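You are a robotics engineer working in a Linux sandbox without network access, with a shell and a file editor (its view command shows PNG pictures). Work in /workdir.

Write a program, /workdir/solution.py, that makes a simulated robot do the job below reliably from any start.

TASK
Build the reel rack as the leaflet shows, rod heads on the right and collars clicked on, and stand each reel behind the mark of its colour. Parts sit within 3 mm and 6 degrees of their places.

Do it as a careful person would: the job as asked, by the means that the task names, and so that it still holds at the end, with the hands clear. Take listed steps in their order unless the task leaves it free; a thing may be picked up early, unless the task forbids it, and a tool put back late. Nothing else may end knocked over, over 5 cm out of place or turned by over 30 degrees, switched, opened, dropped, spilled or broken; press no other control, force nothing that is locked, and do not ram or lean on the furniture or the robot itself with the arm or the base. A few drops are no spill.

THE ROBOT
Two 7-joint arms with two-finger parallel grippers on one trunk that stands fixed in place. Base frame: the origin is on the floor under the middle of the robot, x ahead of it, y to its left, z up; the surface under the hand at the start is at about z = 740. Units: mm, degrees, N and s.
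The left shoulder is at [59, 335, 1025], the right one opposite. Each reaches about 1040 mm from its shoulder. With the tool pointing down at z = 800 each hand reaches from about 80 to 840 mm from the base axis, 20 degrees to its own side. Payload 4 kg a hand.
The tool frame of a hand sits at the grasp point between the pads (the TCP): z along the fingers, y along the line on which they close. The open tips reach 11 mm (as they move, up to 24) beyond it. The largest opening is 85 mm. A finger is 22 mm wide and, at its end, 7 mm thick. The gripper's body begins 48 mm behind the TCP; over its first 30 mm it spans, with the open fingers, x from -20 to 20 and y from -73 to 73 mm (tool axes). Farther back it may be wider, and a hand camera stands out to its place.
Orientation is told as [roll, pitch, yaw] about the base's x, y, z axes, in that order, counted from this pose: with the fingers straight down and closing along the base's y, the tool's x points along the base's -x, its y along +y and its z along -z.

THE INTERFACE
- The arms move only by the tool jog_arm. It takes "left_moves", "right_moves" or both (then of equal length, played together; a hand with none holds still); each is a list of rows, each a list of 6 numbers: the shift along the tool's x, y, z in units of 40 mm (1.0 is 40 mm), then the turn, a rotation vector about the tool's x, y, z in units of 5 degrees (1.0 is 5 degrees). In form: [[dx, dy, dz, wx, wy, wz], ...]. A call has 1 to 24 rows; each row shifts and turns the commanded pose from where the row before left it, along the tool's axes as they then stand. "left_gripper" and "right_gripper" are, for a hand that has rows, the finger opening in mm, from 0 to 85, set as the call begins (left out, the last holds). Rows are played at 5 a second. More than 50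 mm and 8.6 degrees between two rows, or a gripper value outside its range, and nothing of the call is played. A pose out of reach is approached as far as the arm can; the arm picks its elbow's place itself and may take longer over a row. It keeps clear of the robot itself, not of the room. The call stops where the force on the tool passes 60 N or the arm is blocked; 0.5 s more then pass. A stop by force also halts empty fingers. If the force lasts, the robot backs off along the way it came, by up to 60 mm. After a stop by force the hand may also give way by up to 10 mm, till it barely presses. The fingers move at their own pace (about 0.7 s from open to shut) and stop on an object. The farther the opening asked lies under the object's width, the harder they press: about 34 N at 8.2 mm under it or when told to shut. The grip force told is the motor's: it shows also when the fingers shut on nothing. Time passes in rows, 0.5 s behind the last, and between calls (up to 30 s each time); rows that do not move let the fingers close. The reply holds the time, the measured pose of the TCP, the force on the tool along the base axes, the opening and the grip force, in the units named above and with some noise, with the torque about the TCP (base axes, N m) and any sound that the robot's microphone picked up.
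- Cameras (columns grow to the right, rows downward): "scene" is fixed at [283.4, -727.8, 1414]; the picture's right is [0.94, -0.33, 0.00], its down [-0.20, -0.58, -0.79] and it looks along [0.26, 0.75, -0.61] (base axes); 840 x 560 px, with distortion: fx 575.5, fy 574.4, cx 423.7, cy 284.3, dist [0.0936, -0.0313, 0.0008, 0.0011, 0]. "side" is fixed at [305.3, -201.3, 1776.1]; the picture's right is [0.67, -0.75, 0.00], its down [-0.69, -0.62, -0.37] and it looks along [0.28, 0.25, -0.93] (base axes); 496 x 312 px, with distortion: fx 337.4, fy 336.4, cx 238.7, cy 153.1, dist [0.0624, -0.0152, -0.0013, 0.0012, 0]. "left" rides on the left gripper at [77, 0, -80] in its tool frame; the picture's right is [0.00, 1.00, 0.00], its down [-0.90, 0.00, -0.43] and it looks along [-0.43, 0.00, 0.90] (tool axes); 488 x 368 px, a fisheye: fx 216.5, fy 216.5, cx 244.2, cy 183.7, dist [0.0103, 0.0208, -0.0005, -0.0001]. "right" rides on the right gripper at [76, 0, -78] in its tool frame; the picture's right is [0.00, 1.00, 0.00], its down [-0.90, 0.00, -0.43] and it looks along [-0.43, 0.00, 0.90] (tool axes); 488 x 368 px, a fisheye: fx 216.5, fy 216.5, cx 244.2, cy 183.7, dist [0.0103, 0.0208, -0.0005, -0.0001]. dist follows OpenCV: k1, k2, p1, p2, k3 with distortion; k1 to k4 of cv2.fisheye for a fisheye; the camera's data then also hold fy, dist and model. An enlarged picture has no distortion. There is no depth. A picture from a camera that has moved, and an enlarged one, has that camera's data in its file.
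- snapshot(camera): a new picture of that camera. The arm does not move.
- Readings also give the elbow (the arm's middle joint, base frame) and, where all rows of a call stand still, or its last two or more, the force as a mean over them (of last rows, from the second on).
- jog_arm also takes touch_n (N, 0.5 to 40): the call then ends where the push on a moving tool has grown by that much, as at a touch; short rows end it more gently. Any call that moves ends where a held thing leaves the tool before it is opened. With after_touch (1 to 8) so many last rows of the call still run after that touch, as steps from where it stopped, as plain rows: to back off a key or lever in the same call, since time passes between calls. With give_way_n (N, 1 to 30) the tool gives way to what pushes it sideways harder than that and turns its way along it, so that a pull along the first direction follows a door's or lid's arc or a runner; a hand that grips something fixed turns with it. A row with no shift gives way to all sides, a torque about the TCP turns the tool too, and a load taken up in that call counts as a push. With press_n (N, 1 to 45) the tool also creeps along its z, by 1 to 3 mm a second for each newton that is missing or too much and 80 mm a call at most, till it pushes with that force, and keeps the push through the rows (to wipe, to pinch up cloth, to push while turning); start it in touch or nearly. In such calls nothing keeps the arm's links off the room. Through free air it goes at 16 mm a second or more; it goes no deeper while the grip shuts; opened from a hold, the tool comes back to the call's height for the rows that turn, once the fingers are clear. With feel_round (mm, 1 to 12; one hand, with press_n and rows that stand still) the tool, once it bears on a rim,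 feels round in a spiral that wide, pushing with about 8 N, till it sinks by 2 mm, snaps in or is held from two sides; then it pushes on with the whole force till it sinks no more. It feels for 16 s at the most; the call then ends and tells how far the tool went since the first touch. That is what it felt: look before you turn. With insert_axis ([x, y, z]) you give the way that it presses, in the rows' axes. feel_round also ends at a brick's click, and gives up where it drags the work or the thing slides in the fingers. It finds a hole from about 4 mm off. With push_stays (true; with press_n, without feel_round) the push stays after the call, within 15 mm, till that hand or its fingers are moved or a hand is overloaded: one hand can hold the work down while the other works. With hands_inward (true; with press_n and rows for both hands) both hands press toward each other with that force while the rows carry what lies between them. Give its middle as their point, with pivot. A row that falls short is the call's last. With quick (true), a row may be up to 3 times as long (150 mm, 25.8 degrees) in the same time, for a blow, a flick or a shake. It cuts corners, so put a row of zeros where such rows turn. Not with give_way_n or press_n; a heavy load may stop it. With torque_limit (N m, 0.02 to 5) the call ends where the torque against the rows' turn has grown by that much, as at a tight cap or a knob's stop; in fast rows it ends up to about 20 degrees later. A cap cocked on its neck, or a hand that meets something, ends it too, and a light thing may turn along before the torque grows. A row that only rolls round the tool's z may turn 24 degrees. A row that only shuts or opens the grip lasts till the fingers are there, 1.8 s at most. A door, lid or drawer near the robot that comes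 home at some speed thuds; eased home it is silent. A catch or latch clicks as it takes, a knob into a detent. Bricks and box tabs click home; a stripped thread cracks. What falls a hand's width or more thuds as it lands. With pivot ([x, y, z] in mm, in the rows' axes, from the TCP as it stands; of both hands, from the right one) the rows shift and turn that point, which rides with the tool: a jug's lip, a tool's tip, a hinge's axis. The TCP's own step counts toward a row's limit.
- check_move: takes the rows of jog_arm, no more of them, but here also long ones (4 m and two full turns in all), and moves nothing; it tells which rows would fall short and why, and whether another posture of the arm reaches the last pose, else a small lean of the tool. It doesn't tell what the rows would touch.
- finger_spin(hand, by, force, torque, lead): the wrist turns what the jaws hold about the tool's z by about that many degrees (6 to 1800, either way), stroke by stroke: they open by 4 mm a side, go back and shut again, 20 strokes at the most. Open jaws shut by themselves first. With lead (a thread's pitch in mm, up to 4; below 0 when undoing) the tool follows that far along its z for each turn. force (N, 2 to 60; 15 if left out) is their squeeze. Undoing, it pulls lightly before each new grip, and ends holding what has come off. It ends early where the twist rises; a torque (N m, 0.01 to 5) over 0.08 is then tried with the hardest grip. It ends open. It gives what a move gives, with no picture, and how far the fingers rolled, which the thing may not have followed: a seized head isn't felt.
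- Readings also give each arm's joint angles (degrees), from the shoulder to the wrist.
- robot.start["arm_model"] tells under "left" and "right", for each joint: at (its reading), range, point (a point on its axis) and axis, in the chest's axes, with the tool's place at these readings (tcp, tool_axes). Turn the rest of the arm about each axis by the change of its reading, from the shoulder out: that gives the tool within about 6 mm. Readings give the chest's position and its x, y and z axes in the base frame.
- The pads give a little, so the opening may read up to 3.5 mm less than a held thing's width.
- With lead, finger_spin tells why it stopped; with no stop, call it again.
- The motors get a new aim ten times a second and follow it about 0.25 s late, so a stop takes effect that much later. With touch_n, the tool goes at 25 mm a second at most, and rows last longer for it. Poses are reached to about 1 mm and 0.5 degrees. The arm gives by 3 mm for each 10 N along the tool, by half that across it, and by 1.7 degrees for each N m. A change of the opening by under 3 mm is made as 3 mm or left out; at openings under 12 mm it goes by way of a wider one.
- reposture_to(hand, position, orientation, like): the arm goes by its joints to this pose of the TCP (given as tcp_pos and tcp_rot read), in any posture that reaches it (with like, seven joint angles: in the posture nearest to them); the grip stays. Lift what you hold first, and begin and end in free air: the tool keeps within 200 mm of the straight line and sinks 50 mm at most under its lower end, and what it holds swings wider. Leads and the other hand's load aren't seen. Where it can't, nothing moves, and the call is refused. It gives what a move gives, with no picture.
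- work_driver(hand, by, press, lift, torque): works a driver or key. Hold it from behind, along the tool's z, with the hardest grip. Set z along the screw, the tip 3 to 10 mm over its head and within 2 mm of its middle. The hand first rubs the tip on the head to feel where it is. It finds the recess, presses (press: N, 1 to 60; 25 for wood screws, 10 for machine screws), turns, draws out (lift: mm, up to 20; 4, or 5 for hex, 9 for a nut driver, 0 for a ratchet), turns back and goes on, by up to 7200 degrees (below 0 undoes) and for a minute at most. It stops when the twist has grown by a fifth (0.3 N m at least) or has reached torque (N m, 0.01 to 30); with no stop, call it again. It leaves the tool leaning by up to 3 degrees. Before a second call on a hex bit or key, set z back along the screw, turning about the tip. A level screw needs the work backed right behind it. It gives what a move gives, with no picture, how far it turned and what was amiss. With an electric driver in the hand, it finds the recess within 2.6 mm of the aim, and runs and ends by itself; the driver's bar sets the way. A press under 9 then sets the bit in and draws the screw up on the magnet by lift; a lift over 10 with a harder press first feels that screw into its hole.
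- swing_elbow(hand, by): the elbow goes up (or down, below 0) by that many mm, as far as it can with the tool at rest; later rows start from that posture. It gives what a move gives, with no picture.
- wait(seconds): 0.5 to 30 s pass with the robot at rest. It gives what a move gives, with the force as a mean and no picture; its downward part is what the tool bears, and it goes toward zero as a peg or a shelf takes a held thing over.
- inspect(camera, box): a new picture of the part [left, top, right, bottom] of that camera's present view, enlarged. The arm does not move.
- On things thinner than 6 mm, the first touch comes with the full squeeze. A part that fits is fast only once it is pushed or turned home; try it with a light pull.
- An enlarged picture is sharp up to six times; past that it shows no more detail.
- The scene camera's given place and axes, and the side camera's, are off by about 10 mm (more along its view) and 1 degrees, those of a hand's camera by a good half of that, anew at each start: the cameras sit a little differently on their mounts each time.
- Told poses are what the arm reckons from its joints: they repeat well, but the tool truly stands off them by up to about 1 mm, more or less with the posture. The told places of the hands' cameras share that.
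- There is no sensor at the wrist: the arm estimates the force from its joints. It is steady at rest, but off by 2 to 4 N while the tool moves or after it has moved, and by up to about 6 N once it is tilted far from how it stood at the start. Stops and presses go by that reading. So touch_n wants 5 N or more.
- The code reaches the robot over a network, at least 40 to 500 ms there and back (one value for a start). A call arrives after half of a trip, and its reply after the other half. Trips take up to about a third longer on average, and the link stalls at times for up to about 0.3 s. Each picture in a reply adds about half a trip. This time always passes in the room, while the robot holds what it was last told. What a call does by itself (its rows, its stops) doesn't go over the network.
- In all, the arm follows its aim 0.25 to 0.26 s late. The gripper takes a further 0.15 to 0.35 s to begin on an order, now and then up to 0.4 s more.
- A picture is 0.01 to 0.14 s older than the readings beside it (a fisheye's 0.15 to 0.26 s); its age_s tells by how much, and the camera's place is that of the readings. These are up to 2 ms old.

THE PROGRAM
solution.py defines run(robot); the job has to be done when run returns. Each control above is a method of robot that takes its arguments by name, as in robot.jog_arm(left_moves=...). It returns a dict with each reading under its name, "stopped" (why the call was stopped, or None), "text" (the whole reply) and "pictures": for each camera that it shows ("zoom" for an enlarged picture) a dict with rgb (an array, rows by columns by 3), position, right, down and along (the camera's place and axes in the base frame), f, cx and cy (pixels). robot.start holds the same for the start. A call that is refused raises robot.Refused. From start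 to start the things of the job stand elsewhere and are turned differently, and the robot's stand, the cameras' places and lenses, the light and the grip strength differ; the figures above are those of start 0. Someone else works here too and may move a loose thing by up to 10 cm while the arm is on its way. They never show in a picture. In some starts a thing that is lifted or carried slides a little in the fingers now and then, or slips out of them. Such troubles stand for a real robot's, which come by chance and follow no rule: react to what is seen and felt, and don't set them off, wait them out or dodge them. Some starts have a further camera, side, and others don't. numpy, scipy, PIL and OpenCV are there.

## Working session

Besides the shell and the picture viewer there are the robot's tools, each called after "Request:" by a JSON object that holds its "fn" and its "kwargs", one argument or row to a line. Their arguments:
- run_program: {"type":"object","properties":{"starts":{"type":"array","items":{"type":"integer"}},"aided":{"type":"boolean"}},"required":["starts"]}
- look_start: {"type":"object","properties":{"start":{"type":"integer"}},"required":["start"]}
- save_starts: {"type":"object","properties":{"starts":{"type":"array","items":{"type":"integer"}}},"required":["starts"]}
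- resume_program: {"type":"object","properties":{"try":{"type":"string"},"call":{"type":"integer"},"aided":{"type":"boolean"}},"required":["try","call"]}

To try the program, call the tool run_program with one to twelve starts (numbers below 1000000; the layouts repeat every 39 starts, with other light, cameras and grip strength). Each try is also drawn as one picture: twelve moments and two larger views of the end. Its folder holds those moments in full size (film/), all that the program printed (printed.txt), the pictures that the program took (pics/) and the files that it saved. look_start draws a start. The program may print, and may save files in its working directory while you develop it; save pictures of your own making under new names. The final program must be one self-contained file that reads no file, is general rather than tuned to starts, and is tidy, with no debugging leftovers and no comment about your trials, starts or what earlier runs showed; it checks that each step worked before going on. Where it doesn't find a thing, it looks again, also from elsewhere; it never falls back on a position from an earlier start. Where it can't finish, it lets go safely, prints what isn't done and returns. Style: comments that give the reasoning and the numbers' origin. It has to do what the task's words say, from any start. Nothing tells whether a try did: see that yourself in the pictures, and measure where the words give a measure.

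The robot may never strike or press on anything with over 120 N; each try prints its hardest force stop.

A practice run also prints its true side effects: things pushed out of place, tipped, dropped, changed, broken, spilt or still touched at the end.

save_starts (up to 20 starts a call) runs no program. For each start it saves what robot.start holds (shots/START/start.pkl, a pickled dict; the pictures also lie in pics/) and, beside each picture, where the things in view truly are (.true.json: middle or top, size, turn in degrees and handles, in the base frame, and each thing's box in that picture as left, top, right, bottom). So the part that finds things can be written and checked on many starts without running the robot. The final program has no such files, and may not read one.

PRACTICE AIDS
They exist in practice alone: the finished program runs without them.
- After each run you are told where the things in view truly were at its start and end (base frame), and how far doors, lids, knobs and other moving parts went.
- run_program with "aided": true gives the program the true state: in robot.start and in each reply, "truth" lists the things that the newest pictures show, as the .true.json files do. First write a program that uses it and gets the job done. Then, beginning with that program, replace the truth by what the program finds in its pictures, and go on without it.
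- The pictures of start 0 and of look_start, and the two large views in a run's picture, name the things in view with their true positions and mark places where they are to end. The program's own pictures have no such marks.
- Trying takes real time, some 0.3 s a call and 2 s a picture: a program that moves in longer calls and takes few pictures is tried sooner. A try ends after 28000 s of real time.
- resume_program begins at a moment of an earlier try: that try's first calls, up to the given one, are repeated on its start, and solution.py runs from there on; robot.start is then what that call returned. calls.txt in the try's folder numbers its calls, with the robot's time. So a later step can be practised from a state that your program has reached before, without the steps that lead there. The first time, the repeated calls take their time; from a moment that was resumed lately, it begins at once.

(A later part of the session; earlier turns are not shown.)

```bash
cd /workdir && cat src/40_fit.py src/50_detect.py
```

```text
# ----------------------------------------------------------------------------
# Pictures, and fitting shapes to their edges
# ----------------------------------------------------------------------------

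CLEAR_EDGE = 0.02  # a fall of tone per pixel that stands out of the grain; the table's brightness is 1
ARM_ERROR = np.array([0.6, 0.6, 0.6, 0.07, 0.07, 0.07])  # how far a tool truly stands off its told pose
EDGE_SIGMA = 1.0   # pixels; fits leave 0.25, but neighbouring samples err alike
HUES = {"red": (2, 11), "orange": (22, 9), "yellow": (44, 13), "green": (128, 30), "blue": (220, 25)}  # middle, half width


def colour_cast(rgb):
    """The table's colour in a hand camera's wide picture, whose upper middle is mostly table."""
    height, width = rgb.shape[:2]
    pixels = rgb[height // 8:height // 2, width // 4:3 * width // 4].reshape(-1, 3).astype(float)
    pixels = pixels[pixels.mean(1) > 0.5 * np.percentile(pixels.mean(1), 75)]
    return np.median(pixels / pixels.mean(1, keepdims=True), 0)


def against_table(rgb, cast):
    """The picture in units of the table's colour. The exposure changes from picture to picture;
    the table is told from the white parts by being a tenth bluer."""
    rgb = cv2.GaussianBlur(rgb.astype(np.float32), (0, 0), 0.8) / cast.astype(np.float32)
    coarse = cv2.resize(rgb, None, fx=1 / 8, fy=1 / 8, interpolation=cv2.INTER_AREA).reshape(-1, 3)
    light = coarse.mean(1)
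    table = (np.ptp(coarse, axis=1) < 0.04 * light) & (light > 0.4 * np.percentile(light, 95))
    return rgb / np.float32(np.percentile(light[table], 60) if table.mean() > 0.04 else 150.0)


def tone_of(rgb, name):
    """A picture in which the named kind of surface is higher than what lies round it."""
    red, green, blue = np.moveaxis(rgb, 2, 0)
    light = (red + green + blue) / 3
    return {"light": lambda: light, "dark": lambda: -light, "grey": lambda: -light,
            "steel": lambda: np.maximum(3 * (red - blue) / (light + 0.1), np.minimum(2 * light - 2.2, 0.3)),
            "orange": lambda: red - blue,
            "red": lambda: red - green, "yellow": lambda: (red + green) / 2 - blue,
            "green": lambda: green - red, "blue": lambda: blue - red}[name]()


def mask_of(rgb, name):
    """Where the picture shows the named kind of surface."""
    hue, saturation, value = np.moveaxis(cv2.cvtColor(rgb, cv2.COLOR_RGB2HSV), 2, 0)
    if name in HUES:
        middle, half_width = HUES[name]
        return (np.abs(wrap(hue - middle)) < half_width) & (saturation > 0.25) & (value > 0.17)
    return {"dark": value < 0.45,
            "grey": (value > 0.25) & (value < 0.88) & (saturation < 0.1),
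            "steel": (value > 0.35) & (saturation < 0.25),
            "table": (value > 0.55) & (value < 1.22) & (saturation < 0.045)}[name]


class Link:
    """A pose that a fit may change. Sigma (mm and degrees, along its own axes) tells how far
    its first value is trusted; without sigma it is fixed."""

    def __init__(self, T, sigma=None):
        self.T, self.first = T.copy(), T.copy()
        self.sigma = None if sigma is None else np.asarray(sigma, float)


class Body:
    """A shape whose pose is the product of a chain of links."""

    def __init__(self, shape, *chain):
        self.shape, self.chain = shape, chain

    @property
    def T(self):
        T = np.eye(4)
        for link in self.chain:
            T = T @ link.T
        return T

    @property
    def points(self):
        return apply(self.T, self.shape.skin)

    @property
    def middle(self):
        return apply(self.T, (self.shape.skin.min(0) + self.shape.skin.max(0)) / 2)

    def motions(self, points):
        """For each free link, how the points move per mm and degree of it."""
        T = np.eye(4)
        for link in self.chain:
            T = T @ link.T
            if link.sigma is not None:
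                axes = np.broadcast_to(T[:3, :3].T, (len(points), 3, 3))
                swing = np.cross(axes, (points - T[:3, 3])[:, None]) * np.pi / 180
                yield link, np.concatenate([axes, swing], 1)


class View(Body):
    """An enlarged picture (a pinhole camera: x right, y down, z ahead) and what hides parts of it."""

    def __init__(self, picture, cast, chain, hands):
        super().__init__(None, *chain)
        self.rgb = against_table(picture["rgb"], cast)
        self.f, self.centre = picture["f"], np.array([picture["cx"], picture["cy"]])
        self.size = np.array(self.rgb.shape[1::-1])
        self.hands, self.screens = list(hands), list(hands)
        self.tone = functools.cache(functools.partial(tone_of, self.rgb))
        self.mask = functools.cache(functools.partial(mask_of, self.rgb))

    def loosened(self, sigma):
        """A copy whose place a fit may change by about sigma."""
        view = copy.copy(self)
        view.chain = Link(self.chain[0].T, sigma), *self.chain[1:]
        return view

    def project(self, points):
        p = apply(inv(self.T), points)
        return self.centre + self.f * p[..., :2] / np.maximum(p[..., 2:], 1e-3)

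    def covers(self, pixels, margin=0.0):
        return ((pixels >= margin) & (pixels <= self.size - 1 - margin)).all(-1)

    def hidden(self, points, of):
        """Which points of a body's outline don't show: behind something, or before its own kind."""
        hidden, eye = np.zeros(len(points), bool), self.T[:3, 3]
        for body in self.screens:
            if body is not of:
                back = inv(body.T)
                ends = eye + 3 * (points - eye) if body.shape is of.shape else points
                hidden |= body.shape.hides(apply(back, ends), apply(back, eye), 0.7)
        return hidden

    def silhouette(self, bodies, margin):
        """A mask of the bodies, grown by the margin."""
        mask = np.zeros(self.size[::-1], np.uint8)
        for body in bodies:
            for _, corners in body.shape.solids:
                corners = (apply(body.T, corners)[:, None] + margin * np.r_[np.eye(3), -np.eye(3)]).reshape(-1, 3)
                corners = corners[apply(inv(self.T), corners)[:, 2] > 10]
                if len(corners):
                    cv2.fillConvexPoly(mask, cv2.convexHull(self.project(corners).astype(np.int32)), 1)
        return mask

    def mapped(self, image, first, counts, cell):
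        """The image's values on a level grid: so many cells along x and y, from the place of the first."""
        lens = np.array([[self.f, 0, self.centre[0] - 0.5], [0, self.f, self.centre[1] - 0.5], [0, 0, 1]])
        to_picture = lens @ inv(self.T)[:3] @ np.array([[*cell * Y, 0], [*cell * X, 0], [*first, 1]]).T
        return cv2.warpPerspective(image.astype(np.float32), to_picture, (int(counts[1]), int(counts[0])),
                                   flags=cv2.INTER_LINEAR | cv2.WARP_INVERSE_MAP)


def sample(image, pixels):
    """Bilinear values at pixels[..., (column, row)]. Pixel centres lie at half numbers."""
    flat = np.asarray(pixels, float).reshape(-1, 2) - 0.5
    values = ndimage.map_coordinates(image, flat.T[::-1], order=1, mode="nearest")
    return values.reshape(np.shape(pixels)[:-1])


def visible_edges(view, body):
    """Places, picture positions, outward picture normals and tones of the edge samples in view."""
    shape, T = body.shape, body.T
    s, eye = shape.samples, apply(inv(T), view.T[:3, 3])
    seen = shape.facing(eye)
    seen[seen] = ~shape.hides(s[seen, :3], eye, -0.15)
    seen[seen] = ~view.hidden(apply(T, s[seen, :3]), body)
    s, tones = s[seen], shape.tones[seen]
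    points = apply(T, s[:, :3])
    pixels = view.project(points)
    along = view.project(apply(T, s[:, :3] + 0.1 * s[:, 3:6])) - pixels
    out = view.project(apply(T, s[:, :3] + 0.1 * s[:, 6:9])) - pixels
    normals = unit(along[:, ::-1] * [1, -1])
    normals *= np.sign((normals * out).sum(1))[:, None]
    keep = view.covers(pixels, 4)
    return points[keep], pixels[keep], normals[keep], tones[keep]


def match_edges(view, body, reach):
    """Looks for each visible edge within reach (mm) across it. Gives the samples' places, the
    rates (pixels per mm) at which they cross their edge, the misses (pixels), how clear each
    edge is (0 to 1), and the pixels per mm there."""
    points, pixels, normals, tones = visible_edges(view, body)
    p = apply(inv(view.T), points)
    scale = view.f / p[:, 2]
    rates = np.c_[normals, -(normals * p[:, :2]).sum(1) / p[:, 2]] * scale[:, None] @ view.T[:3, :3].T
    span = np.maximum(reach * scale, 2.5)[:, None]
    steps = np.arange(-np.ceil(span.max(initial=3)) - 2, np.ceil(span.max(initial=3)) + 2.1, 0.5)
    spots = pixels[:, None] + steps[:, None] * normals[:, None]
    profile = np.zeros((len(points), len(steps)))
    for name in set(tones):
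        mine = tones == name
        for side in (-1.5, 0, 1.5):  # three parallel profiles average the grain away
            profile[mine] += sample(view.tone(name), spots[mine] + side * normals[mine, None, ::-1] * [1, -1]) / 3
    fall = -ndimage.gaussian_filter1d(profile, 1.5, axis=1, order=1, mode="nearest") * 2
    fall = np.where(tones[:, None] == "grey", np.abs(fall), fall)  # grey lies before black as well as white
    peaks = (fall >= np.roll(fall, 1, 1)) & (fall > np.roll(fall, -1, 1)) & (np.abs(steps) <= span)
    merit = np.where(peaks, fall * (1 - 0.6 * (steps / span) ** 2), 0)
    rows, best = np.arange(len(points)), merit.argmax(1).clip(1, len(steps) - 2)
    before, top, after = (fall[rows, best + k] for k in (-1, 0, 1))
    misses = steps[best] + 0.25 * (before - after) / np.minimum(before - 2 * top + after, -1e-9)
    clear = np.where(merit.max(1, initial=0) > 0, np.clip(top / CLEAR_EDGE - 0.25, 0, 1), 0)
    return points, rates, np.where(clear > 0, misses, 0), clear, scale


def fit(pairs, reaches=(6, 4, 2.5, 1.5, 1, 0.6)):
    """Moves all free links of the (view, body) pairs till the bodies' edges lie on the pictures'.
    Gives, for each pair, the share of its visible edge samples that were found in place."""
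    links = list({id(link): link for pair in pairs for body in pair for link in body.chain
                  if link.sigma is not None}.values())
    index = {id(link): slice(6 * i, 6 * i + 6) for i, link in enumerate(links)}
    stiffness = np.concatenate([link.sigma for link in links]) ** -2.0
    for reach in reaches:
        rows = []
        for view, body in pairs:
            points, rates, misses, clear, scale = match_edges(view, body, reach)
            J = np.zeros((len(points), 6 * len(links)))
            for sign, mover in ((1, body), (-1, view)):
                for link, motion in mover.motions(points):
                    J[:, index[id(link)]] += sign * np.einsum("nij,nj->ni", motion, rates)
            rows.append((J, misses, clear, np.maximum(reach * scale, 2.5)))
        J, misses, clear, span = (np.concatenate(part) for part in zip(*rows))
        drift = np.concatenate([twist(inv(link.first) @ link.T) for link in links])
        step = np.zeros(len(drift))
        for width in (1.0, 0.6, 0.4, 0.3):  # ever narrower Cauchy weights shed the false matches
            weights = clear / (1 + ((misses - J @ step) / (0.6 * width * span)) ** 2) ** 2 / EDGE_SIGMA ** 2
            step = np.linalg.solve(J.T * weights @ J + np.diag(stiffness), J.T @ (weights * misses) - stiffness * drift)
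        for link in links:
            link.T = link.T @ from_twist(step[index[id(link)]])
    return [agreement(view, body) for view, body in pairs]


def agreement(view, body, tolerance=0.5):
    """The share of the body's visible edge samples with a clear edge within the tolerance (mm) or 1.5 pixels."""
    _, _, misses, clear, scale = match_edges(view, body, 2 * tolerance)
    found = (clear > 0.2) & (np.abs(misses) < np.maximum(tolerance * scale, 1.5))
    return found.sum() / max(len(found), 12)


# ----------------------------------------------------------------------------
# Finding parts on the table
# ----------------------------------------------------------------------------

# For each kind: a point that shows its colour from any side, and the tones to look for.
LOOKS = {"base": ((BAYS[0], MARK_Y, PLATE_TOP), COLOURS), "divider": ((0, 0, 31), ("dark",)),
         "rod": ((-10, 0, 0), ("orange", "steel")), "collar": ((0, 0, 0), ("orange",)), "guide": ((0, 0, 10), ("grey",)),
         **{colour: ((9.2, 0, 50), (colour,)) for colour in COLOURS}}


class Lie:
    """One way in which a part can lie: turned so, with its lowest point so high above the table. It looks the
    same after a yaw of 'period', and has to be turned over 'steps' times before it can go into the rack."""

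    def __init__(self, kind, axes=np.eye(3), height=0.0, period=360, steps=0):
        self.kind, self.period, self.steps = kind, period, steps
        self.T = pose(Z * (height - (SHAPES[kind].skin @ axes[2]).min()), axes)
        self.anchor, self.tones = apply(self.T, LOOKS[kind][0]), LOOKS[kind][1]

    def propped(self):
        """The ways in which it can lie much like this on or against something."""
        tilts = [np.eye(3)] + [turn(turn(Z, yaw) @ X, 22) for yaw in range(0, 360, 60)]
        return [Lie(self.kind, tilt @ self.T[:3, :3], height, 360, self.steps) for tilt in tilts for height in (0, 18)]


# How parts lie on the bare table, in the order of their steps.
LIES = {
    "base": [Lie("base", height=3)],
    "divider": [Lie("divider", period=180), Lie("divider", turn(X, 90), steps=1), Lie("divider", turn(Y, 90), steps=2)],
    "rod": [Lie("rod", turn(Y, 1.45))],  # on its head and its tip
    "collar": [Lie("collar", period=180), Lie("collar", turn(Y, 90), period=60, steps=1)],
    "guide": [Lie("guide", period=180), Lie("guide", turn(X, 90), steps=1)],
    **{colour: [Lie(colour), Lie(colour, turn(Y, -90), steps=1)] for colour in COLOURS}}

# How they are laid out at first: the rods on a rest, and the reels in a tote.
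AS_DELIVERED = {**{kind: lies[0] for kind, lies in LIES.items()}, "rod": Lie("rod", height=ROD_REST_Z - HEAD_RADIUS),
                **{colour: Lie(colour, height=TOTE_FLOOR) for colour in COLOURS}}

ON_TABLE = [10, 10, 0.4, 0.1, 0.1, 8]  # the freedom of a part whose lie is known
FALLEN = [10, 10, 10, 10, 10, 10]
WORK_AREA = np.array([[270, -620], [900, 620]])  # the table within the arms' reach

# The share of its outline that a part shows at least, in wide and in close pictures. Steel is faint.
FAR_MERIT = {"base": 0.55, "divider": 0.55, "rod": 0.35, "collar": 0.6, "guide": 0.65, **dict.fromkeys(COLOURS, 0.45)}
CLOSE_MERIT = {"base": 0.6, "divider": 0.55, "rod": 0.35, "collar": 0.7, "guide": 0.65, **dict.fromkeys(COLOURS, 0.5)}


class Part(Body):
    """A part that rests on the table: the first link is its place and yaw, the second how it lies."""

    def __init__(self, lie, T, sigma=ON_TABLE):
        super().__init__(SHAPES[lie.kind], Link(T, sigma), Link(lie.T))
        self.kind, self.lie, self.merit = lie.kind, lie, 0.0

    def rest_at(self, T):
        self.chain[0].first = self.chain[0].T = level((*T[:2, 3], TABLE), heading(T[:3, 0]))

    def as_it_lies(self):
        """The same part, with its tilt and height made its lie."""
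        lie = Lie(self.kind, self.T[:3, :3], self.points[:, 2].min() - TABLE, 360, self.lie.steps)
        part = Part(lie, self.T @ inv(lie.T))
        part.merit = self.merit
        return part


def guesses(view, lie, area, count):
    """The likeliest places of a part that lies so. Its outline is tried at every yaw on every spot of
    its colour, in a map of the picture at the anchor's height with cells of 1 mm."""
    shape, eye, height = SHAPES[lie.kind], view.T[:3, 3], TABLE + lie.anchor[2]
    wanted = np.isin(shape.tones, lie.tones)
    extent = np.linalg.norm(apply(lie.T, shape.samples[wanted, :3]) - lie.anchor, axis=1).max()
    yaws = np.arange(0, lie.period, min(15.0, np.degrees(4 / extent)))  # the far end moves by 4 mm a step
    poses = np.array([level((0, 0, 0), yaw) @ pose(-lie.anchor) @ lie.T for yaw in yaws])
    rim, area = int(extent + 60), np.asarray(area, int)
    corner = area[0] - rim
    cells = (*corner, height), area[1] + rim - corner, 1
    masks, tones = (np.array([cv2.GaussianBlur(view.mapped(image(tone), *cells), (0, 0), 1.0) for tone in lie.tones])
                    for image in (view.mask, view.tone))
    masks *= 1 - view.mapped(view.silhouette([body for body in view.screens if body.shape is not SHAPES["base"]], 2.0), *cells)
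    layer = np.array([lie.tones.index(tone) if tone in lie.tones else 0 for tone in shape.tones])
    seeds = np.argwhere(masks[0, rim:-rim:3, rim:-rim:3] > 0.2) * 3 + rim
    tiles, found = seeds // 48 @ [1000, 1], []
    for tile in np.unique(tiles):  # within a tile, the outline looks much the same
        spots = seeds[tiles == tile]
        near_eye = eye - (*corner + spots.mean(0), height)
        seen = shape.facing(np.einsum("nij,ni->nj", poses[:, :3, :3], near_eye - poses[:, :3, 3])) & wanted
        evenly = (np.arange(40) / 40 * seen.sum(1)[:, None]).astype(int)
        chosen = np.take_along_axis(np.argsort(~seen, 1, kind="stable"), evenly, 1)
        s = shape.samples[chosen]
        rays = [np.einsum("nij,nkj->nki", poses[:, :3, :3], s[..., :3] + 0.1 * way) + poses[:, None, :3, 3] - near_eye
                for way in (0, s[..., 3:6], s[..., 6:9])]
        at, along, out = (near_eye[:2] - ray[..., :2] * near_eye[2] / np.minimum(ray[..., 2:], -1) for ray in rays)
        normals = unit((along - at)[..., ::-1] * [1, -1])
        normals *= np.sign((normals * (out - at)).sum(-1))[..., None]
        stride = [masks.shape[2], 1]
        inner, outer = ((spots @ stride)[:, None, None] + layer[chosen] * masks[0].size
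                        + np.round(at + offset * normals).clip(-rim, rim - 1).astype(int) @ stride for offset in (-1.5, 2.5))
        contrast = np.clip((tones.take(inner) - tones.take(outer)) / 0.15, -0.3, 1)
        score = (masks.take(inner) * (0.3 + contrast)).mean(2)
        found += [(row.max(), *spot, yaws[row.argmax()]) for row, spot in zip(score, spots)]
    places, taken = [], []
    for score, i, j, yaw in sorted(found, reverse=True)[:40 * count]:
        if len(places) < count and score > 0.3 and all(np.hypot(i - k, j - m) > 10 for k, m in taken):
            taken.append((i, j))
            places.append(level([*corner + (i, j), TABLE], yaw) @ pose([*-lie.anchor[:2], 0]))
    return places


def in_sight(view, body):
    """The share of the body's outline that is in the picture and not hidden."""
    facing = body.shape.facing(apply(inv(body.T), view.T[:3, 3]))
    points = apply(body.T, body.shape.samples[facing, :3])
    return np.mean(view.covers(view.project(points), 4) & ~view.hidden(points, body))


def refine(part, views, reaches=(4, 3, 2, 1.2, 0.8)):
    """Fits the part to the pictures that show it, which may disagree by a few mm. Its merit is the share of its
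    outline that was found, where a picture that shows less than two thirds of it counts for less."""
    shares = np.array([in_sight(view, part) for view in views])
    views, shares = [view for view, share in zip(views, shares) if share > 0.3], shares[shares > 0.3]
    if len(views) > 1:
        views = [view.loosened(2 * ARM_ERROR) for view in views]
    part.merit = np.dot(fit([(view, part) for view in views], reaches), shares) / max(shares.sum(), 0.67) if views else 0.0
    return part


def find(lies, views, area, count, earlier, turns=(0,)):
    """The parts that the pictures show in these lies, best first. Each guess is fitted from the given turns.
    In doubt, a part still lies as it did earlier."""
    kept = [refine(Part(part.lie, part.chain[0].T), views) for part in earlier]
    found = [refine(Part(lie, T @ level((0, 0, 0), yaw)), views)
             for view in views for lie in lies for T in guesses(view, lie, area, count) for yaw in turns]
    return distinct(kept + found, kept)


def find_base(views, area):
    """The base in the picture that shows it best, while the cameras' places are still unknown, most of all in depth."""
    lie = AS_DELIVERED["base"]
    starts = [(view, shifted(T, depth * unit(apply(T, (0, MARK_Y, PLATE_TOP)) - view.T[:3, 3])))
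              for view in views for T in guesses(view, lie, area, 2) for depth in (-12, 0, 12)]
    found = [refine(Part(lie, T, [10, 10, 10, 0.7, 0.7, 8]), [view], (8, 6, 4, 3, 2, 1.2, 0.8)) for view, T in starts]
    return max((base for base in found if base.merit > FAR_MERIT["base"]), key=lambda base: base.merit, default=None)


def find_fallen(kind, views, area):
    """The parts of a kind that close pictures from two sides show, however they lie, best first."""
    tried = [refine(Part(lie, T, FALLEN), [view], (8, 5, 3, 1.5))
             for view in views for stable in LIES[kind] for lie in stable.propped() for T in guesses(view, lie, area, 2)]
    likely = sorted(tried, key=lambda part: -part.merit)[:20]
    return distinct(refine(part, views, (9, 6, 4, 2.5, 1.5, 0.8)).as_it_lies() for part in likely)


def distinct(parts, favoured=()):
    """The parts that don't stand in the place of a better one, best first."""
    kept = []
    for part in sorted(parts, key=lambda part: -part.merit - 0.06 * (part in favoured)):
        if not any(overlap(part, other) for other in kept):
            kept.append(part)
    return kept


def overlap(a, b, margin=0.0):
    """Whether one body reaches into the other, grown by the margin."""
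    return any(p.shape.contains(apply(inv(p.T) @ q.T, q.shape.skin), margin).any() for p, q in ((a, b), (b, a)))


def seam_depth(view, T):
    """How much darker than the face round it a close picture shows the seam of a collar at T, on its clearest face."""
    corners, eye = ring(0, COLLAR_RADIUS, n=6), apply(inv(T), view.T[:3, 3])
    faces = np.array([np.linspace(a, b, 20)[4:-4] for a, b in zip(corners, np.roll(corners, -1, 0))
                      if unit(a + b) @ unit(eye * [0, 1, 1]) > 0.4])
    lines = faces + np.outer(COLLAR_SEAM + np.linspace(-1.5, 1.5, 31), X)[:, None, None]
    light = sample(view.tone("light"), view.project(apply(T, lines))).mean(2)
    return (((light[:-10] + light[10:]) / 2 - light[5:-5]) / light.mean(0)).max()


def locate_shaft(views, T):
    """The pose of a rod that is held near T, and how clearly the worse picture shows it. Steel has a faint outline,
    but a strong gleam where it mirrors the ceiling. In the pads the rod can sink or tip, and hardly swerve."""
    along, up = T[:3, 0], unit(Z - T[2, 0] * T[:3, 0])
    ways, shares = np.array([np.cross(up, along), up]), np.linspace(0.3, 0.95, 26)[:, None]
    lights = [np.where(view.silhouette(view.screens, 0.0), 1.0, view.tone("light")) for view in views]
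    best = np.zeros(4)  # the head's and the tip's shift, each to the side and upward
    for spans, counts in (((0, 10, 5, 30), (1, 7, 15, 87)), ((3, 4, 1.4, 1.4), (7, 9, 9, 9)), ((1, 1, 0.4, 0.4), (5, 5, 7, 7))):
        trials = best + grid(*(np.linspace(-span, span, n) for span, n in zip(spans, counts))).reshape(-1, 4)
        head, tip = T[:3, 3] + trials[:, :2] @ ways, T[:3, 3] + ROD_LENGTH * along + trials[:, 2:] @ ways
        axes, scores = head[:, None] + shares * (tip - head)[:, None], []
        for view, light in zip(views, lights):
            across = unit(np.cross(along, view.T[:3, 3] - T[:3, 3]))
            gleam = ROD_RADIUS * unit(np.cross(across, along) + up) @ across
            comb = ((gleam, 1), (gleam - 2, -0.5), (gleam + 2, -0.5), (-4.6, 1), (-3.4, -1), (3.4, -1), (4.6, 1))
            scores.append(sum(weight * sample(light, view.project(axes + offset * across)).mean(1) for offset, weight in comb))
        winner = np.argmax(sum(scores) - 0.001 * (trials[:, :2] ** 2).sum(1))  # in doubt, the head has stayed
        best = trials[winner]
    swing = Rotation.align_vectors(tip[winner] - head[winner], along)[0].as_matrix()
    return pose(head[winner], swing @ T[:3, :3]), min(score[winner] for score in scores)
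```

```bash
cd /workdir && cat dev/brief.sh; W=220 dev/brief.sh 015_start7 | tail -80
```

```text
#!/bin/bash
# brief.sh RUN [regex]: the log without the moves
grep -av "\] photo\|\] MOVE\|SAVED\|^  " /workdir/runs/$1/log.txt | sed -E 's/np.float(64|32)//g; s/([0-9]\.[0-9]{2})[0-9]+/\1/g; s/  +/ /g' | grep -aE "${2:-.}" | cut -c1-${W:-170}
[65 124s] second look divider 1.00
[68 130s] carry divider via [540. 26.02] length 359 fall [32. 32. 32. 32. 32. 32. 32. 32.]
[71 137s] align [0.99] [-0.5 0.54 -0.01 -0.05 0.04 0. ]
[75 143s] measure divider 2 [1. 1.] [0.89 0.93] slide [-0.34 0.38 6.53 0.21 -0.1 0.33] rack [ 0.39 -0.03 -0.03 -0.07 0.04 -0.05]
[82 149s] measure divider 2 [1. 1.] [0.89 0.94] slide [-0.29 0.41 6.02 0.25 -0.05 0.44] rack [ 0.15 0.08 0.18 -0.07 0.02 0.03]
[84 153s] short 0.4 side [-0.49 -0.22 -0.39 -0.17 0.02 0.04]
[85 156s] pushed 0.4
[91 161s] align [1. 1.] [-0.22 -0.14 -0.17 -0.04 0.05 -0. ]
[91 161s] sits divider 2 [0.92 0.84] [ 0.33 0.04 -0.48 0.46 0.06 0.07] true ([421.0, -63.0, 781.0], -90.0, 0)
[91 161s] ===== divider 3 cpu 24 rss 332
[93 164s] find_again divider merit 1.00 [517.67 282.22 771. ] yaw 75.9 true ([519.0, 282.0, 771.0], -104.0, 0)
[93 164s] grasp left [0. 0. 0.] width 12
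[96 167s] second look divider 1.00
[99 172s] carry divider via [540. -10.59] length 384 fall [61. 32. 32. 32. 32. 32. 32. 32. 48.]
[102 180s] align [1.] [-0.52 0.03 0.17 -0.06 0.01 0.03]
[106 185s] measure divider 3 [1. 1.] [0.85 0.94] slide [ 0.55 0.36 -0.55 0.72 0.21 0.54] rack [ 0.26 0.23 -0.19 -0.09 0.08 -0.04]
[111 192s] short 0.3 side [-0.6 -0.36 -0.34 -0.06 0.31 -0.07]
[112 195s] pushed 0.3
[118 201s] align [1. 1.] [ 0.31 -0.43 -0.11 -0.07 0.03 0.03]
[118 201s] sits divider 3 [0.96 0.88] [ 0.06 -0.06 -0.39 0.33 0.14 0.31] true ([421.0, -99.0, 781.0], -90.0, 0)
[118 201s] ===== divider 4 cpu 25 rss 332
[120 205s] find_again divider merit 1.00 [522.14 394.11 771. ] yaw 95.6 true ([523.0, 394.0, 771.0], -84.0, 0)
[120 205s] grasp left [ 0. 0. -0.] width 12
[123 207s] second look divider 1.00
[126 213s] carry divider via [540. -2.24] length 532 fall [32. 32. 61. 45. 32. 32. 32. 32. 32. 32. 32. 32.]
[129 222s] align [1.] [-0.39 0.36 0.22 -0.07 -0.01 -0.02]
[133 226s] measure divider 4 [0.98 0.92] [0.86 0.92] slide [-0.28 0.88 7.98 0.25 -0.4 0.66] rack [ 0.43 -0.17 -0.18 -0.06 0.05 -0.02]
[140 232s] measure divider 4 [1. 0.92] [0.94 0.94] slide [ 0.01 0.66 8.2 0.18 -0.27 0.46] rack [-0.07 -0.1 0.1 -0.11 0.05 0.43]
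[145 239s] short 0.4 side [-0.18 -0.04 -0.44 0.12 0.24 0.07]
[146 242s] pushed 0.3
[152 247s] align [0.98 0.89] [-0.11 0.21 0.17 -0.04 0.04 -0.42]
[152 247s] sits divider 4 [0.93 0.91] [ 0.08 0.42 -0.73 0.17 0.06 0.39] true ([421.0, -136.0, 781.0], -90.0, 0)
[152 247s] ===== divider 5 cpu 27 rss 332
[154 252s] find_again divider merit 1.00 [524.24 450.94 771. ] yaw 117.0 true ([524.0, 451.0, 771.0], -63.0, 0)
[154 252s] grasp left [0. 0. 0.] width 12
[157 255s] second look divider 1.00
[160 260s] carry divider via [540. 6.12] length 625 fall [61. 61. 32. 61. 61. 32. 32. 32. 32. 32. 32. 32. 32. 32.]
[163 271s] align [1.] [-0.17 0.12 0.17 -0.02 0.02 0.01]
[167 275s] measure divider 5 [0.99 0.87] [0.65 0.94] slide [ 0.14 0.66 4.88 0.09 -0.1 0.56] rack [ 0.95 -0.06 0.14 -0.08 0.09 -0.07]
[172 282s] short 0.1 side [ 0.17 0.1 -0.09 0.29 0.18 -0.01]
[173 286s] pushed -0.0
[179 291s] align [1. 0.89] [-0.56 0.19 0.05 -0.04 0.07 0.03]
[179 291s] sits divider 5 [0.68 0.72] [ 0.41 0.83 -0.41 0.72 -0.11 0.2 ] true ([421.0, -173.0, 781.0], -90.0, 0)
[179 291s] ===== back rod cpu 28 rss 332
[182 297s] find_again rod merit 0.70 [ 691.71 -140.7 758. ] yaw 92.3 true ([691.0, -142.0, 758.0], 1.0, 90)
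[182 297s] grasp right [0. 0. 0.] width 17.8
[186 304s] carry rod via [ 495. -440.] length 329 fall [56. 56. 32. 32. 32. 32. 32. 32.]
[192 329s] TEXT left hand out of reach, approached as far as the arm can: row 22 (row 22: the arm would meet the other arm; short by 2.0 mm and 4.0 degrees)
[193 330s] TEXT left hand out of reach, approached as far as the arm can: row 1 (row 1: the arm would meet the other arm; short by 3.0 mm and 8.0 degrees)
[193 330s] SETBACK back rod the left hand fell 40 mm and 94 degrees short
[196 337s] ===== back rod cpu 30 rss 332
[200 352s] TEXT left hand out of reach, approached as far as the arm can: row 22 (row 22: the arm would meet the other arm; short by 3.0 mm and 8.0 degrees)
[201 353s] TEXT left hand out of reach, approached as far as the arm can: row 1 (row 1: the arm would meet the other arm; short by 3.0 mm and 8.0 degrees)
[201 353s] SETBACK back rod the left hand fell 40 mm and 98 degrees short
[204 359s] carry rod via [ 495. -395.] length 129 fall [32. 32. 32. 32. 32.]
[205 363s] SETBACK back rod stopped in row 11 (right hand): the held thing left the tool; the commanded pose is now the measured one
[219 379s] survey [('green', 0, 689.0, 293.0, 793.0, 0.98), ('red', 0, 699.0, 343.0, 793.0, 0.85), ('blue', 0, 717.0, 442.0, 793.0, 0.78), ('yellow', 0, 708.0, 393.0, 793.0, 0.86), ('rod', 0, 436.0, -311.0, 747.0, 0.93),
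[224 419s] align [0.97 0.98] [ 1.41 -0.5 0.31 -0.07 -0.05 0.13]
[224 419s] sits divider 1 [1. 0.9] [ 0.61 0.37 0. -0.14 -0.04 -0.14] true ([421.0, -26.0, 781.0], -90.0, 0)
[224 419s] sits divider 2 [1. 0.76] [ 0.6 -0.11 0.02 0.06 0.07 -0.06] true ([421.0, -63.0, 781.0], -90.0, 0)
[224 419s] sits divider 3 [1. 0.81] [ 0.04 -0.22 0.17 0.14 0.71 0.59] true ([421.0, -99.0, 781.0], -90.0, 0)
[224 419s] sits divider 4 [0.96 0.85] [-0.15 0.28 0.3 0.01 0.7 0.56] true ([421.0, -136.0, 781.0], -90.0, 0)
[224 419s] sits divider 5 [1. 0.87] [ 0.4 0.46 0.28 -0.06 0.1 0.22] true ([421.0, -173.0, 781.0], -90.0, 0)
[229 430s] study rod [ 436.46 -311.13 746.5 ] [(0, array([ 439., -310., 742.]), 0.79)] true ([438.0, -311.0, 747.0], 61.0, 91)
[229 430s] ===== back rod cpu 87 rss 332
[232 442s] find_again rod merit 0.78 [ 740.72 -139.49 758. ] yaw 92.7 true ([741.0, -140.0, 758.0], 1.0, 90)
[232 442s] grasp right [0. 0. 0.] width 17.8
[236 448s] carry rod via [ 495. -440.] length 366 fall [76. 76. 56. 32. 32. 32. 44. 44.]
[241 463s] TEXT left hand out of reach, approached as far as the arm can: row 9 (row 9: the arm would meet the other arm; short by 3.0 mm and 8.0 degrees)
[242 464s] TEXT left hand out of reach, approached as far as the arm can: row 1 (row 1: the arm would meet the other arm; short by 3.0 mm and 8.0 degrees)
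[242 464s] SETBACK back rod the left hand fell 82 mm and 165 degrees short
[243 465s] TEXT left hand out of reach, approached as far as the arm can: row 1 (row 1: the arm would meet the other arm; short by 10.0 mm and 0.0 degrees)
[243 465s] SETBACK back rod the left hand fell 40 mm and 0 degrees short
[244 465s] TEXT left hand out of reach, approached as far as the arm can: row 1 (row 1: the arm would meet the other arm; short by 10.0 mm and 0.0 degrees)
[244 465s] SETBACK back rod the left hand fell 40 mm and 0 degrees short
[245 466s] TEXT left hand out of reach, approached as far as the arm can: row 1 (row 1: the arm would meet the other arm; short by 10.0 mm and 0.0 degrees)
[245 466s] SETBACK back rod the left hand fell 40 mm and 0 degrees short
[246 467s] TEXT left hand out of reach, approached as far as the arm can: row 1 (row 1: the arm would meet the other arm; short by 10.0 mm and 0.0 degrees)
[246 467s] Traceback (most recent call last):
<run_path>.Setback: the left hand fell 40 mm and 0 degrees short
```

```bash
cd /workdir && cat dev/exp_job.py dev/build.sh dev/res.sh; ls dev; ls runs/015_start7 runs/015_start7/st
```

```text
def run(robot):
    job=RESUME(robot)
    try:
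        if job is None: job=Job(robot)
        _state['job']=job
        try: job.build()
        finally: job.leave()
        print('undone',[s.name for s in SEATS if s.name not in job.fitted],'checked',job.checked)
    except Exception as e:
        LOG(_tb.format_exc()); print('FAIL',_state['n'],repr(e)[:200])
    print('cpu %.0f'%_tm.process_time())
#!/bin/bash
# build.sh [extra dev files...]: no argument gives the final file
cd /workdir
if [ $# -eq 0 ]; then cat src/*.py | grep -vE '^\s*(LOG|DRAW|SAVE)\(' > solution.py; else cat src/*.py dev/hooks.py "$@" > solution.py; fi
python3 -m py_compile solution.py && wc -l solution.py
#!/bin/bash
# res.sh RUN CALL: the next resumed try of that start loads the state saved at that call
ls /workdir/runs/$1/st/$(printf %03d $2)_* > /workdir/tmp/resume_${1##*start}; cat /workdir/tmp/resume_${1##*start}
brief.sh
build.sh
data.py
dbg1.py
dbg2.py
dbg3.py
dbg4.py
dbg5.py
dbg6.py
dry.py
ed.py
exp_job.py
exp_survey.py
fit5.py
fit_base.py
fit_base2.py
fit_parts.py
fit_parts2.py
fit_parts3.py
fit_parts4.py
hooks.py
lib0.py
list.py
m.py
mont.py
rect.py
res.sh
rodprof.py
rodprof2.py
seams.py
seams2.py
test_find.py
test_rod.py
test_survey.py
tk.py
runs/015_start7:
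calls.txt
film
film.png
log.txt
o
pics
printed.txt
solution.py
st
v

runs/015_start7/st:
000_t0.0.pkl
021_t37.7.pkl
036_t78.7.pkl
060_t118.0.pkl
091_t161.1.pkl
118_t200.8.pkl
152_t247.1.pkl
179_t291.3.pkl
196_t337.2.pkl
229_t430.5.pkl
```

```bash
cd /workdir && grep -a -n "^\[18[0-9] \|^\[19[0-4] " runs/015_start7/log.txt | cut -c1-330; cat dev/hooks.py
```

```text
248:[180 295s] MOVE make_room/park moves=14 l [400.8, 430.0, 1019.5] [-0.1, -0.2, -109.5] F[0.5, 1.0, -1.1] g85.3/0 q[34, 13, 62, 104, -12, 71, -39] 
249:[181 297s] MOVE pick/travel moves=8 gripper=85.0 r [693.5, -245.5, 879.4] [0.2, -0.1, 92.3] F[-2.1, 1.5, -1.1] g85.3/0 q[27, 60, 55, 54, -46, 84, -73] 
250:[182 297s] photo right pick/look/_photo2 f=536
251:[182 297s] find_again rod merit 0.70 [ 691.71 -140.7   758.  ] yaw 92.3 true ([691.0, -142.0, 758.0], 1.0, 90)
252:[182 297s] grasp right [0. 0. 0.] width 17.8
253:[183 299s] MOVE pick/set_grip moves=1 gripper=28.0 r [693.3, -245.6, 879.9] [0.1, -0.1, 92.3] F[-1.9, 1.5, -1.0] g28.4/0 q[27, 60, 55, 54, -46, 84, -73] 
254:[184 300s] MOVE pick/travel moves=3 gripper=28.0 r [695.1, -243.7, 804.6] [0.2, -0.1, 92.3] F[-2.8, -0.1, 2.4] g28.4/0 q[28, 66, 54, 58, -49, 76, -70] 
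255:[185 302s] MOVE fetch/pick touch_n=9.0 moves=7 r [695.5, -243.9, 775.2] [0.1, -0.1, 92.3] F[-1.5, -0.8, 1.1] g28.4/0 q[28, 68, 52, 60, -50, 73, -70] 
256:[186 304s] MOVE pick/set_grip moves=1 gripper=0.0 r [695.4, -244.0, 775.4] [-0.1, 0.2, 92.2] F[-2.1, -0.9, 0.5] g18.1/31 q[28, 68, 53, 60, -50, 73, -70] 
257:[186 304s] carry rod via [ 495. -440.] length 329 fall [56. 56. 32. 32. 32. 32. 32. 32.]
258:[187 309s] MOVE approach/carry moves=24 r [464.3, -425.0, 797.3] [-0.1, -0.1, 89.5] F[-1.3, 0.8, -0.7] g18.1/31 q[22, 46, 55, 113, -50, 49, -30] 
259:[188 310s] MOVE approach/carry moves=4 r [450.6, -419.1, 790.7] [0.0, 0.0, 89.5] F[-0.6, 0.8, -0.4] g18.1/31 q[23, 45, 54, 116, -52, 47, -28] 
260:[189 317s] MOVE watch/travel moves=24 gripper=85.0 l [365.1, 56.9, 954.3] [-7.6, 1.2, 68.5] F[-0.6, 1.9, -0.4] g85.3/0 q[57, 14, 18, 109, -4, 50, 74] 
261:[190 320s] MOVE watch/travel moves=14 gripper=85.0 l [344.4, -145.4, 919.1] [0.2, -12.1, -30.2] F[-0.2, 2.3, -0.6] g85.3/0 q[60, 33, -5, 87, 12, 50, 140] 
262:[191 320s] photo left watch/look/_photo2 f=676
263:[192 329s] MOVE watch/travel moves=24 gripper=85.0 l [405.3, -144.0, 950.8] [-1.6, 5.0, 131.8] F[-0.2, 1.1, -0.9] g85.3/0 q[27, 75, -107, 68, 87, 109, -49] 
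264:[192 329s] TEXT left hand out of reach, approached as far as the arm can: row 22 (row 22: the arm would meet the other arm; short by 2.0 mm and 4.0 degrees)
265:[193 330s] MOVE watch/travel moves=11 gripper=85.0 l [405.3, -144.0, 950.7] [-1.6, 5.0, 131.7] F[-0.2, 1.1, -0.8] g85.3/0 q[27, 75, -107, 68, 87, 109, -49] 
266:[193 330s] TEXT left hand out of reach, approached as far as the arm can: row 1 (row 1: the arm would meet the other arm; short by 3.0 mm and 8.0 degrees)
267:[193 330s] SETBACK back rod the left hand fell 40 mm and 94 degrees short
268:[194 334s] MOVE recover/park moves=13 l [403.6, 428.3, 1021.0] [-0.4, -0.1, -158.6] F[0.1, 1.4, -0.9] g85.3/0 q[-66, 54, -109, 100, 51, 99, -65] 


# ---- development hooks (never part of the final file) ----
import pickle as _pk, time as _tm, os as _os, traceback as _tb, sys as _sys, glob as _gl
_os.environ['OMP_NUM_THREADS']='1'; cv2.setNumThreads(1)
np.set_printoptions(precision=2,suppress=True,linewidth=200)
_log=open('log.txt','w',buffering=1); _state=dict(n=0,truth={},rig=None,pic=None,tr=None)
def LOG(*a):
    r=_state['rig']; print('[%d %.0fs]'%(_state['n'],r.reading.get('t',0) if r else 0),*a,file=_log)
_call=Rig.call
def _where():
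    f=_sys._getframe(2); names=[]
    while f and f.f_code.co_name!='run':
        if f.f_code.co_name not in('play','move','attempt','_photo2','photograph','look','<lambda>','<listcomp>','_fa2'): names.append(f.f_code.co_name)
        f=f.f_back
    return '/'.join(names[:2][::-1])
def _call2(self,control,**k):
    _state['rig']=self; r=_call(self,control,**k); _state['n']+=1
    if control=='inspect': _state['pic']=r['pictures']['zoom']; _state['tr']=r.get('truth')
    else:
        hs=[h for h in('left','right') if h+'_moves' in k or k.get('hand')==h] or ['left','right']
        LOG('MOVE' if control=='jog_arm' else control,_where(),' '.join('%s=%s'%(a.replace('left_','').replace('right_',''),len(b) if 'moves' in a else b) for a,b in k.items()),*['%s %s %s F%s g%.1f/%.0f q%s'%(h[0],r[h+'_tcp_pos'],r[h+'_tcp_rot'],r[h+'_force'],r[h+'_finger_gap'],r[h+'_grasp_force'],[round(x) for x in r[h+'_joint angles']]) for h in hs if h+'_tcp_pos' in r],
            (r['stopped'] or '')[:140])
        for l in r['text'].split('\n'):
            if l and not l.startswith(('chest','t:','stopped','truth','left joints','right joints',*[h+'_'+k for h in('left','right') for k in('tcp','force','moment','finger','grasp','joint','elbow','mean')])): LOG('TEXT',l)
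    return r
Rig.call=_call2
_photo=Hand.photograph
def _photo2(self,*a,**k):
    v=_photo(self,*a,**k)
    tag='/'.join(_sys._getframe(i).f_code.co_name for i in (3,2,1)); v.n=_state['n']
    d=dict(_state['pic'],tool=v.chain[0].T.copy(),mount=self.mount.T.copy(),cast=self.cast,gap=self.gap,hand=self.name,tag=tag,truth=_state['tr'],other=(self.rig.other(self).T,self.rig.other(self).gap))
    j=_state.get('job')
    if j is not None:
        d['rack']=j.rack.T if j.rack else None; d['load']=(j.load.kind,j.load.hand.name,j.load.T) if j.load else None; d['fitted']=list(j.fitted)
    d.pop('rgb'); _os.makedirs('v',exist_ok=True); _pk.dump(d,open('v/%03d.pkl'%_state['n'],'wb')); cv2.imwrite('v/%03d.png'%_state['n'],_state['pic']['rgb'][...,::-1])
    LOG('photo',self.name,tag,'f=%d'%d['f']); return v
Hand.photograph=_photo2
def TRUE(word,near):
    tr=[t for t in (_state['tr'] or []) if word in t['name']]
    t=min(tr,key=lambda t:np.linalg.norm(t['centre']-near),default=None)
    return t and (t['centre'],t.get('yaw'),t.get('tilt'))
def DRAW(views,bodies):
    for v in views:
        im=(255*np.clip(v.rgb/1.5,0,1)**.7).astype('u1')[...,::-1].copy()
        for b in bodies:
            _,px,n,_=visible_edges(v,b); _,_,m,c,sc=match_edges(v,b,1.0)
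            for p,mm,cc,s in zip(px,m,c,sc): cv2.circle(im,(int(p[0]),int(p[1])),1,(0,255,0) if cc>.2 and abs(mm)<max(1.5,.5*s) else (255,0,255),-1)
        _os.makedirs('o',exist_ok=True); cv2.imwrite('o/%03d.jpg'%v.n,im)
_ag=agreement
def agreement(view,body,tolerance=0.5):
    a=_ag(view,body,tolerance)
    if tolerance>1: LOG('second look',getattr(body,'kind',''),'%.2f'%a)
    return a
def _named():
    g=globals(); t={('class',k):v for k,v in g.items() if isinstance(v,type) and v.__module__==Job.__module__}
    t.update({('shape',k):v for k,v in SHAPES.items()})
    t.update({('lie',k,i):l for k,v in LIES.items() for i,l in enumerate(v)})
    t.update({('deliv',k):v for k,v in AS_DELIVERED.items() if v not in LIES[k]})
    t.update({('grip',k,i):l for k,v in GRIPS.items() for i,l in enumerate(v)})
    t.update({('ogrip',k,i):l for k,v in OTHER_GRIPS.items() for i,l in enumerate(v)})
    t.update({('seat',s.name):s for s in SEATS})
    return t
def SAVE(job,name=''):
    ids={id(v):k for k,v in _named().items()}; ids[id(job.rig.robot)]=('robot',)
    class P(_pk.Pickler):
        def persistent_id(self,o): return ids.get(id(o))
    _os.makedirs('st',exist_ok=True)
    with open('st/%03d_t%.1f.pkl'%(_state['n'],job.rig.reading['t']),'wb') as f:
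        c=job.clutter; job.clutter=c[::MAP_CELL,::MAP_CELL].copy(); P(f).dump(dict(job=job,n=_state['n'])); job.clutter=c
    LOG('=====',name,'cpu %.0f'%_tm.process_time(),'rss',__import__('resource').getrusage(0).ru_maxrss//1024)
def RESUME(robot):
    """the state named in /workdir/tmp/resume_START (a path), if this is a resumed try"""
    if 'arm_model' in robot.start and robot.start['t']==0: return None
    path=open('/workdir/tmp/resume_%s'%_os.getcwd().split('start')[-1]).read().strip()
    t=_named(); t[('robot',)]=robot
    class U(_pk.Unpickler):
        def persistent_load(self,k): return t[k]
    d=U(open(path,'rb')).load(); job=d['job']; _state['n']=d['n']; _state['rig']=job.rig
    job.clutter=job.clutter.repeat(MAP_CELL,0).repeat(MAP_CELL,1)
    LOG('RESUMED',path,'t then',job.rig.reading['t'],'now',robot.start.get('t'))
    return job
```

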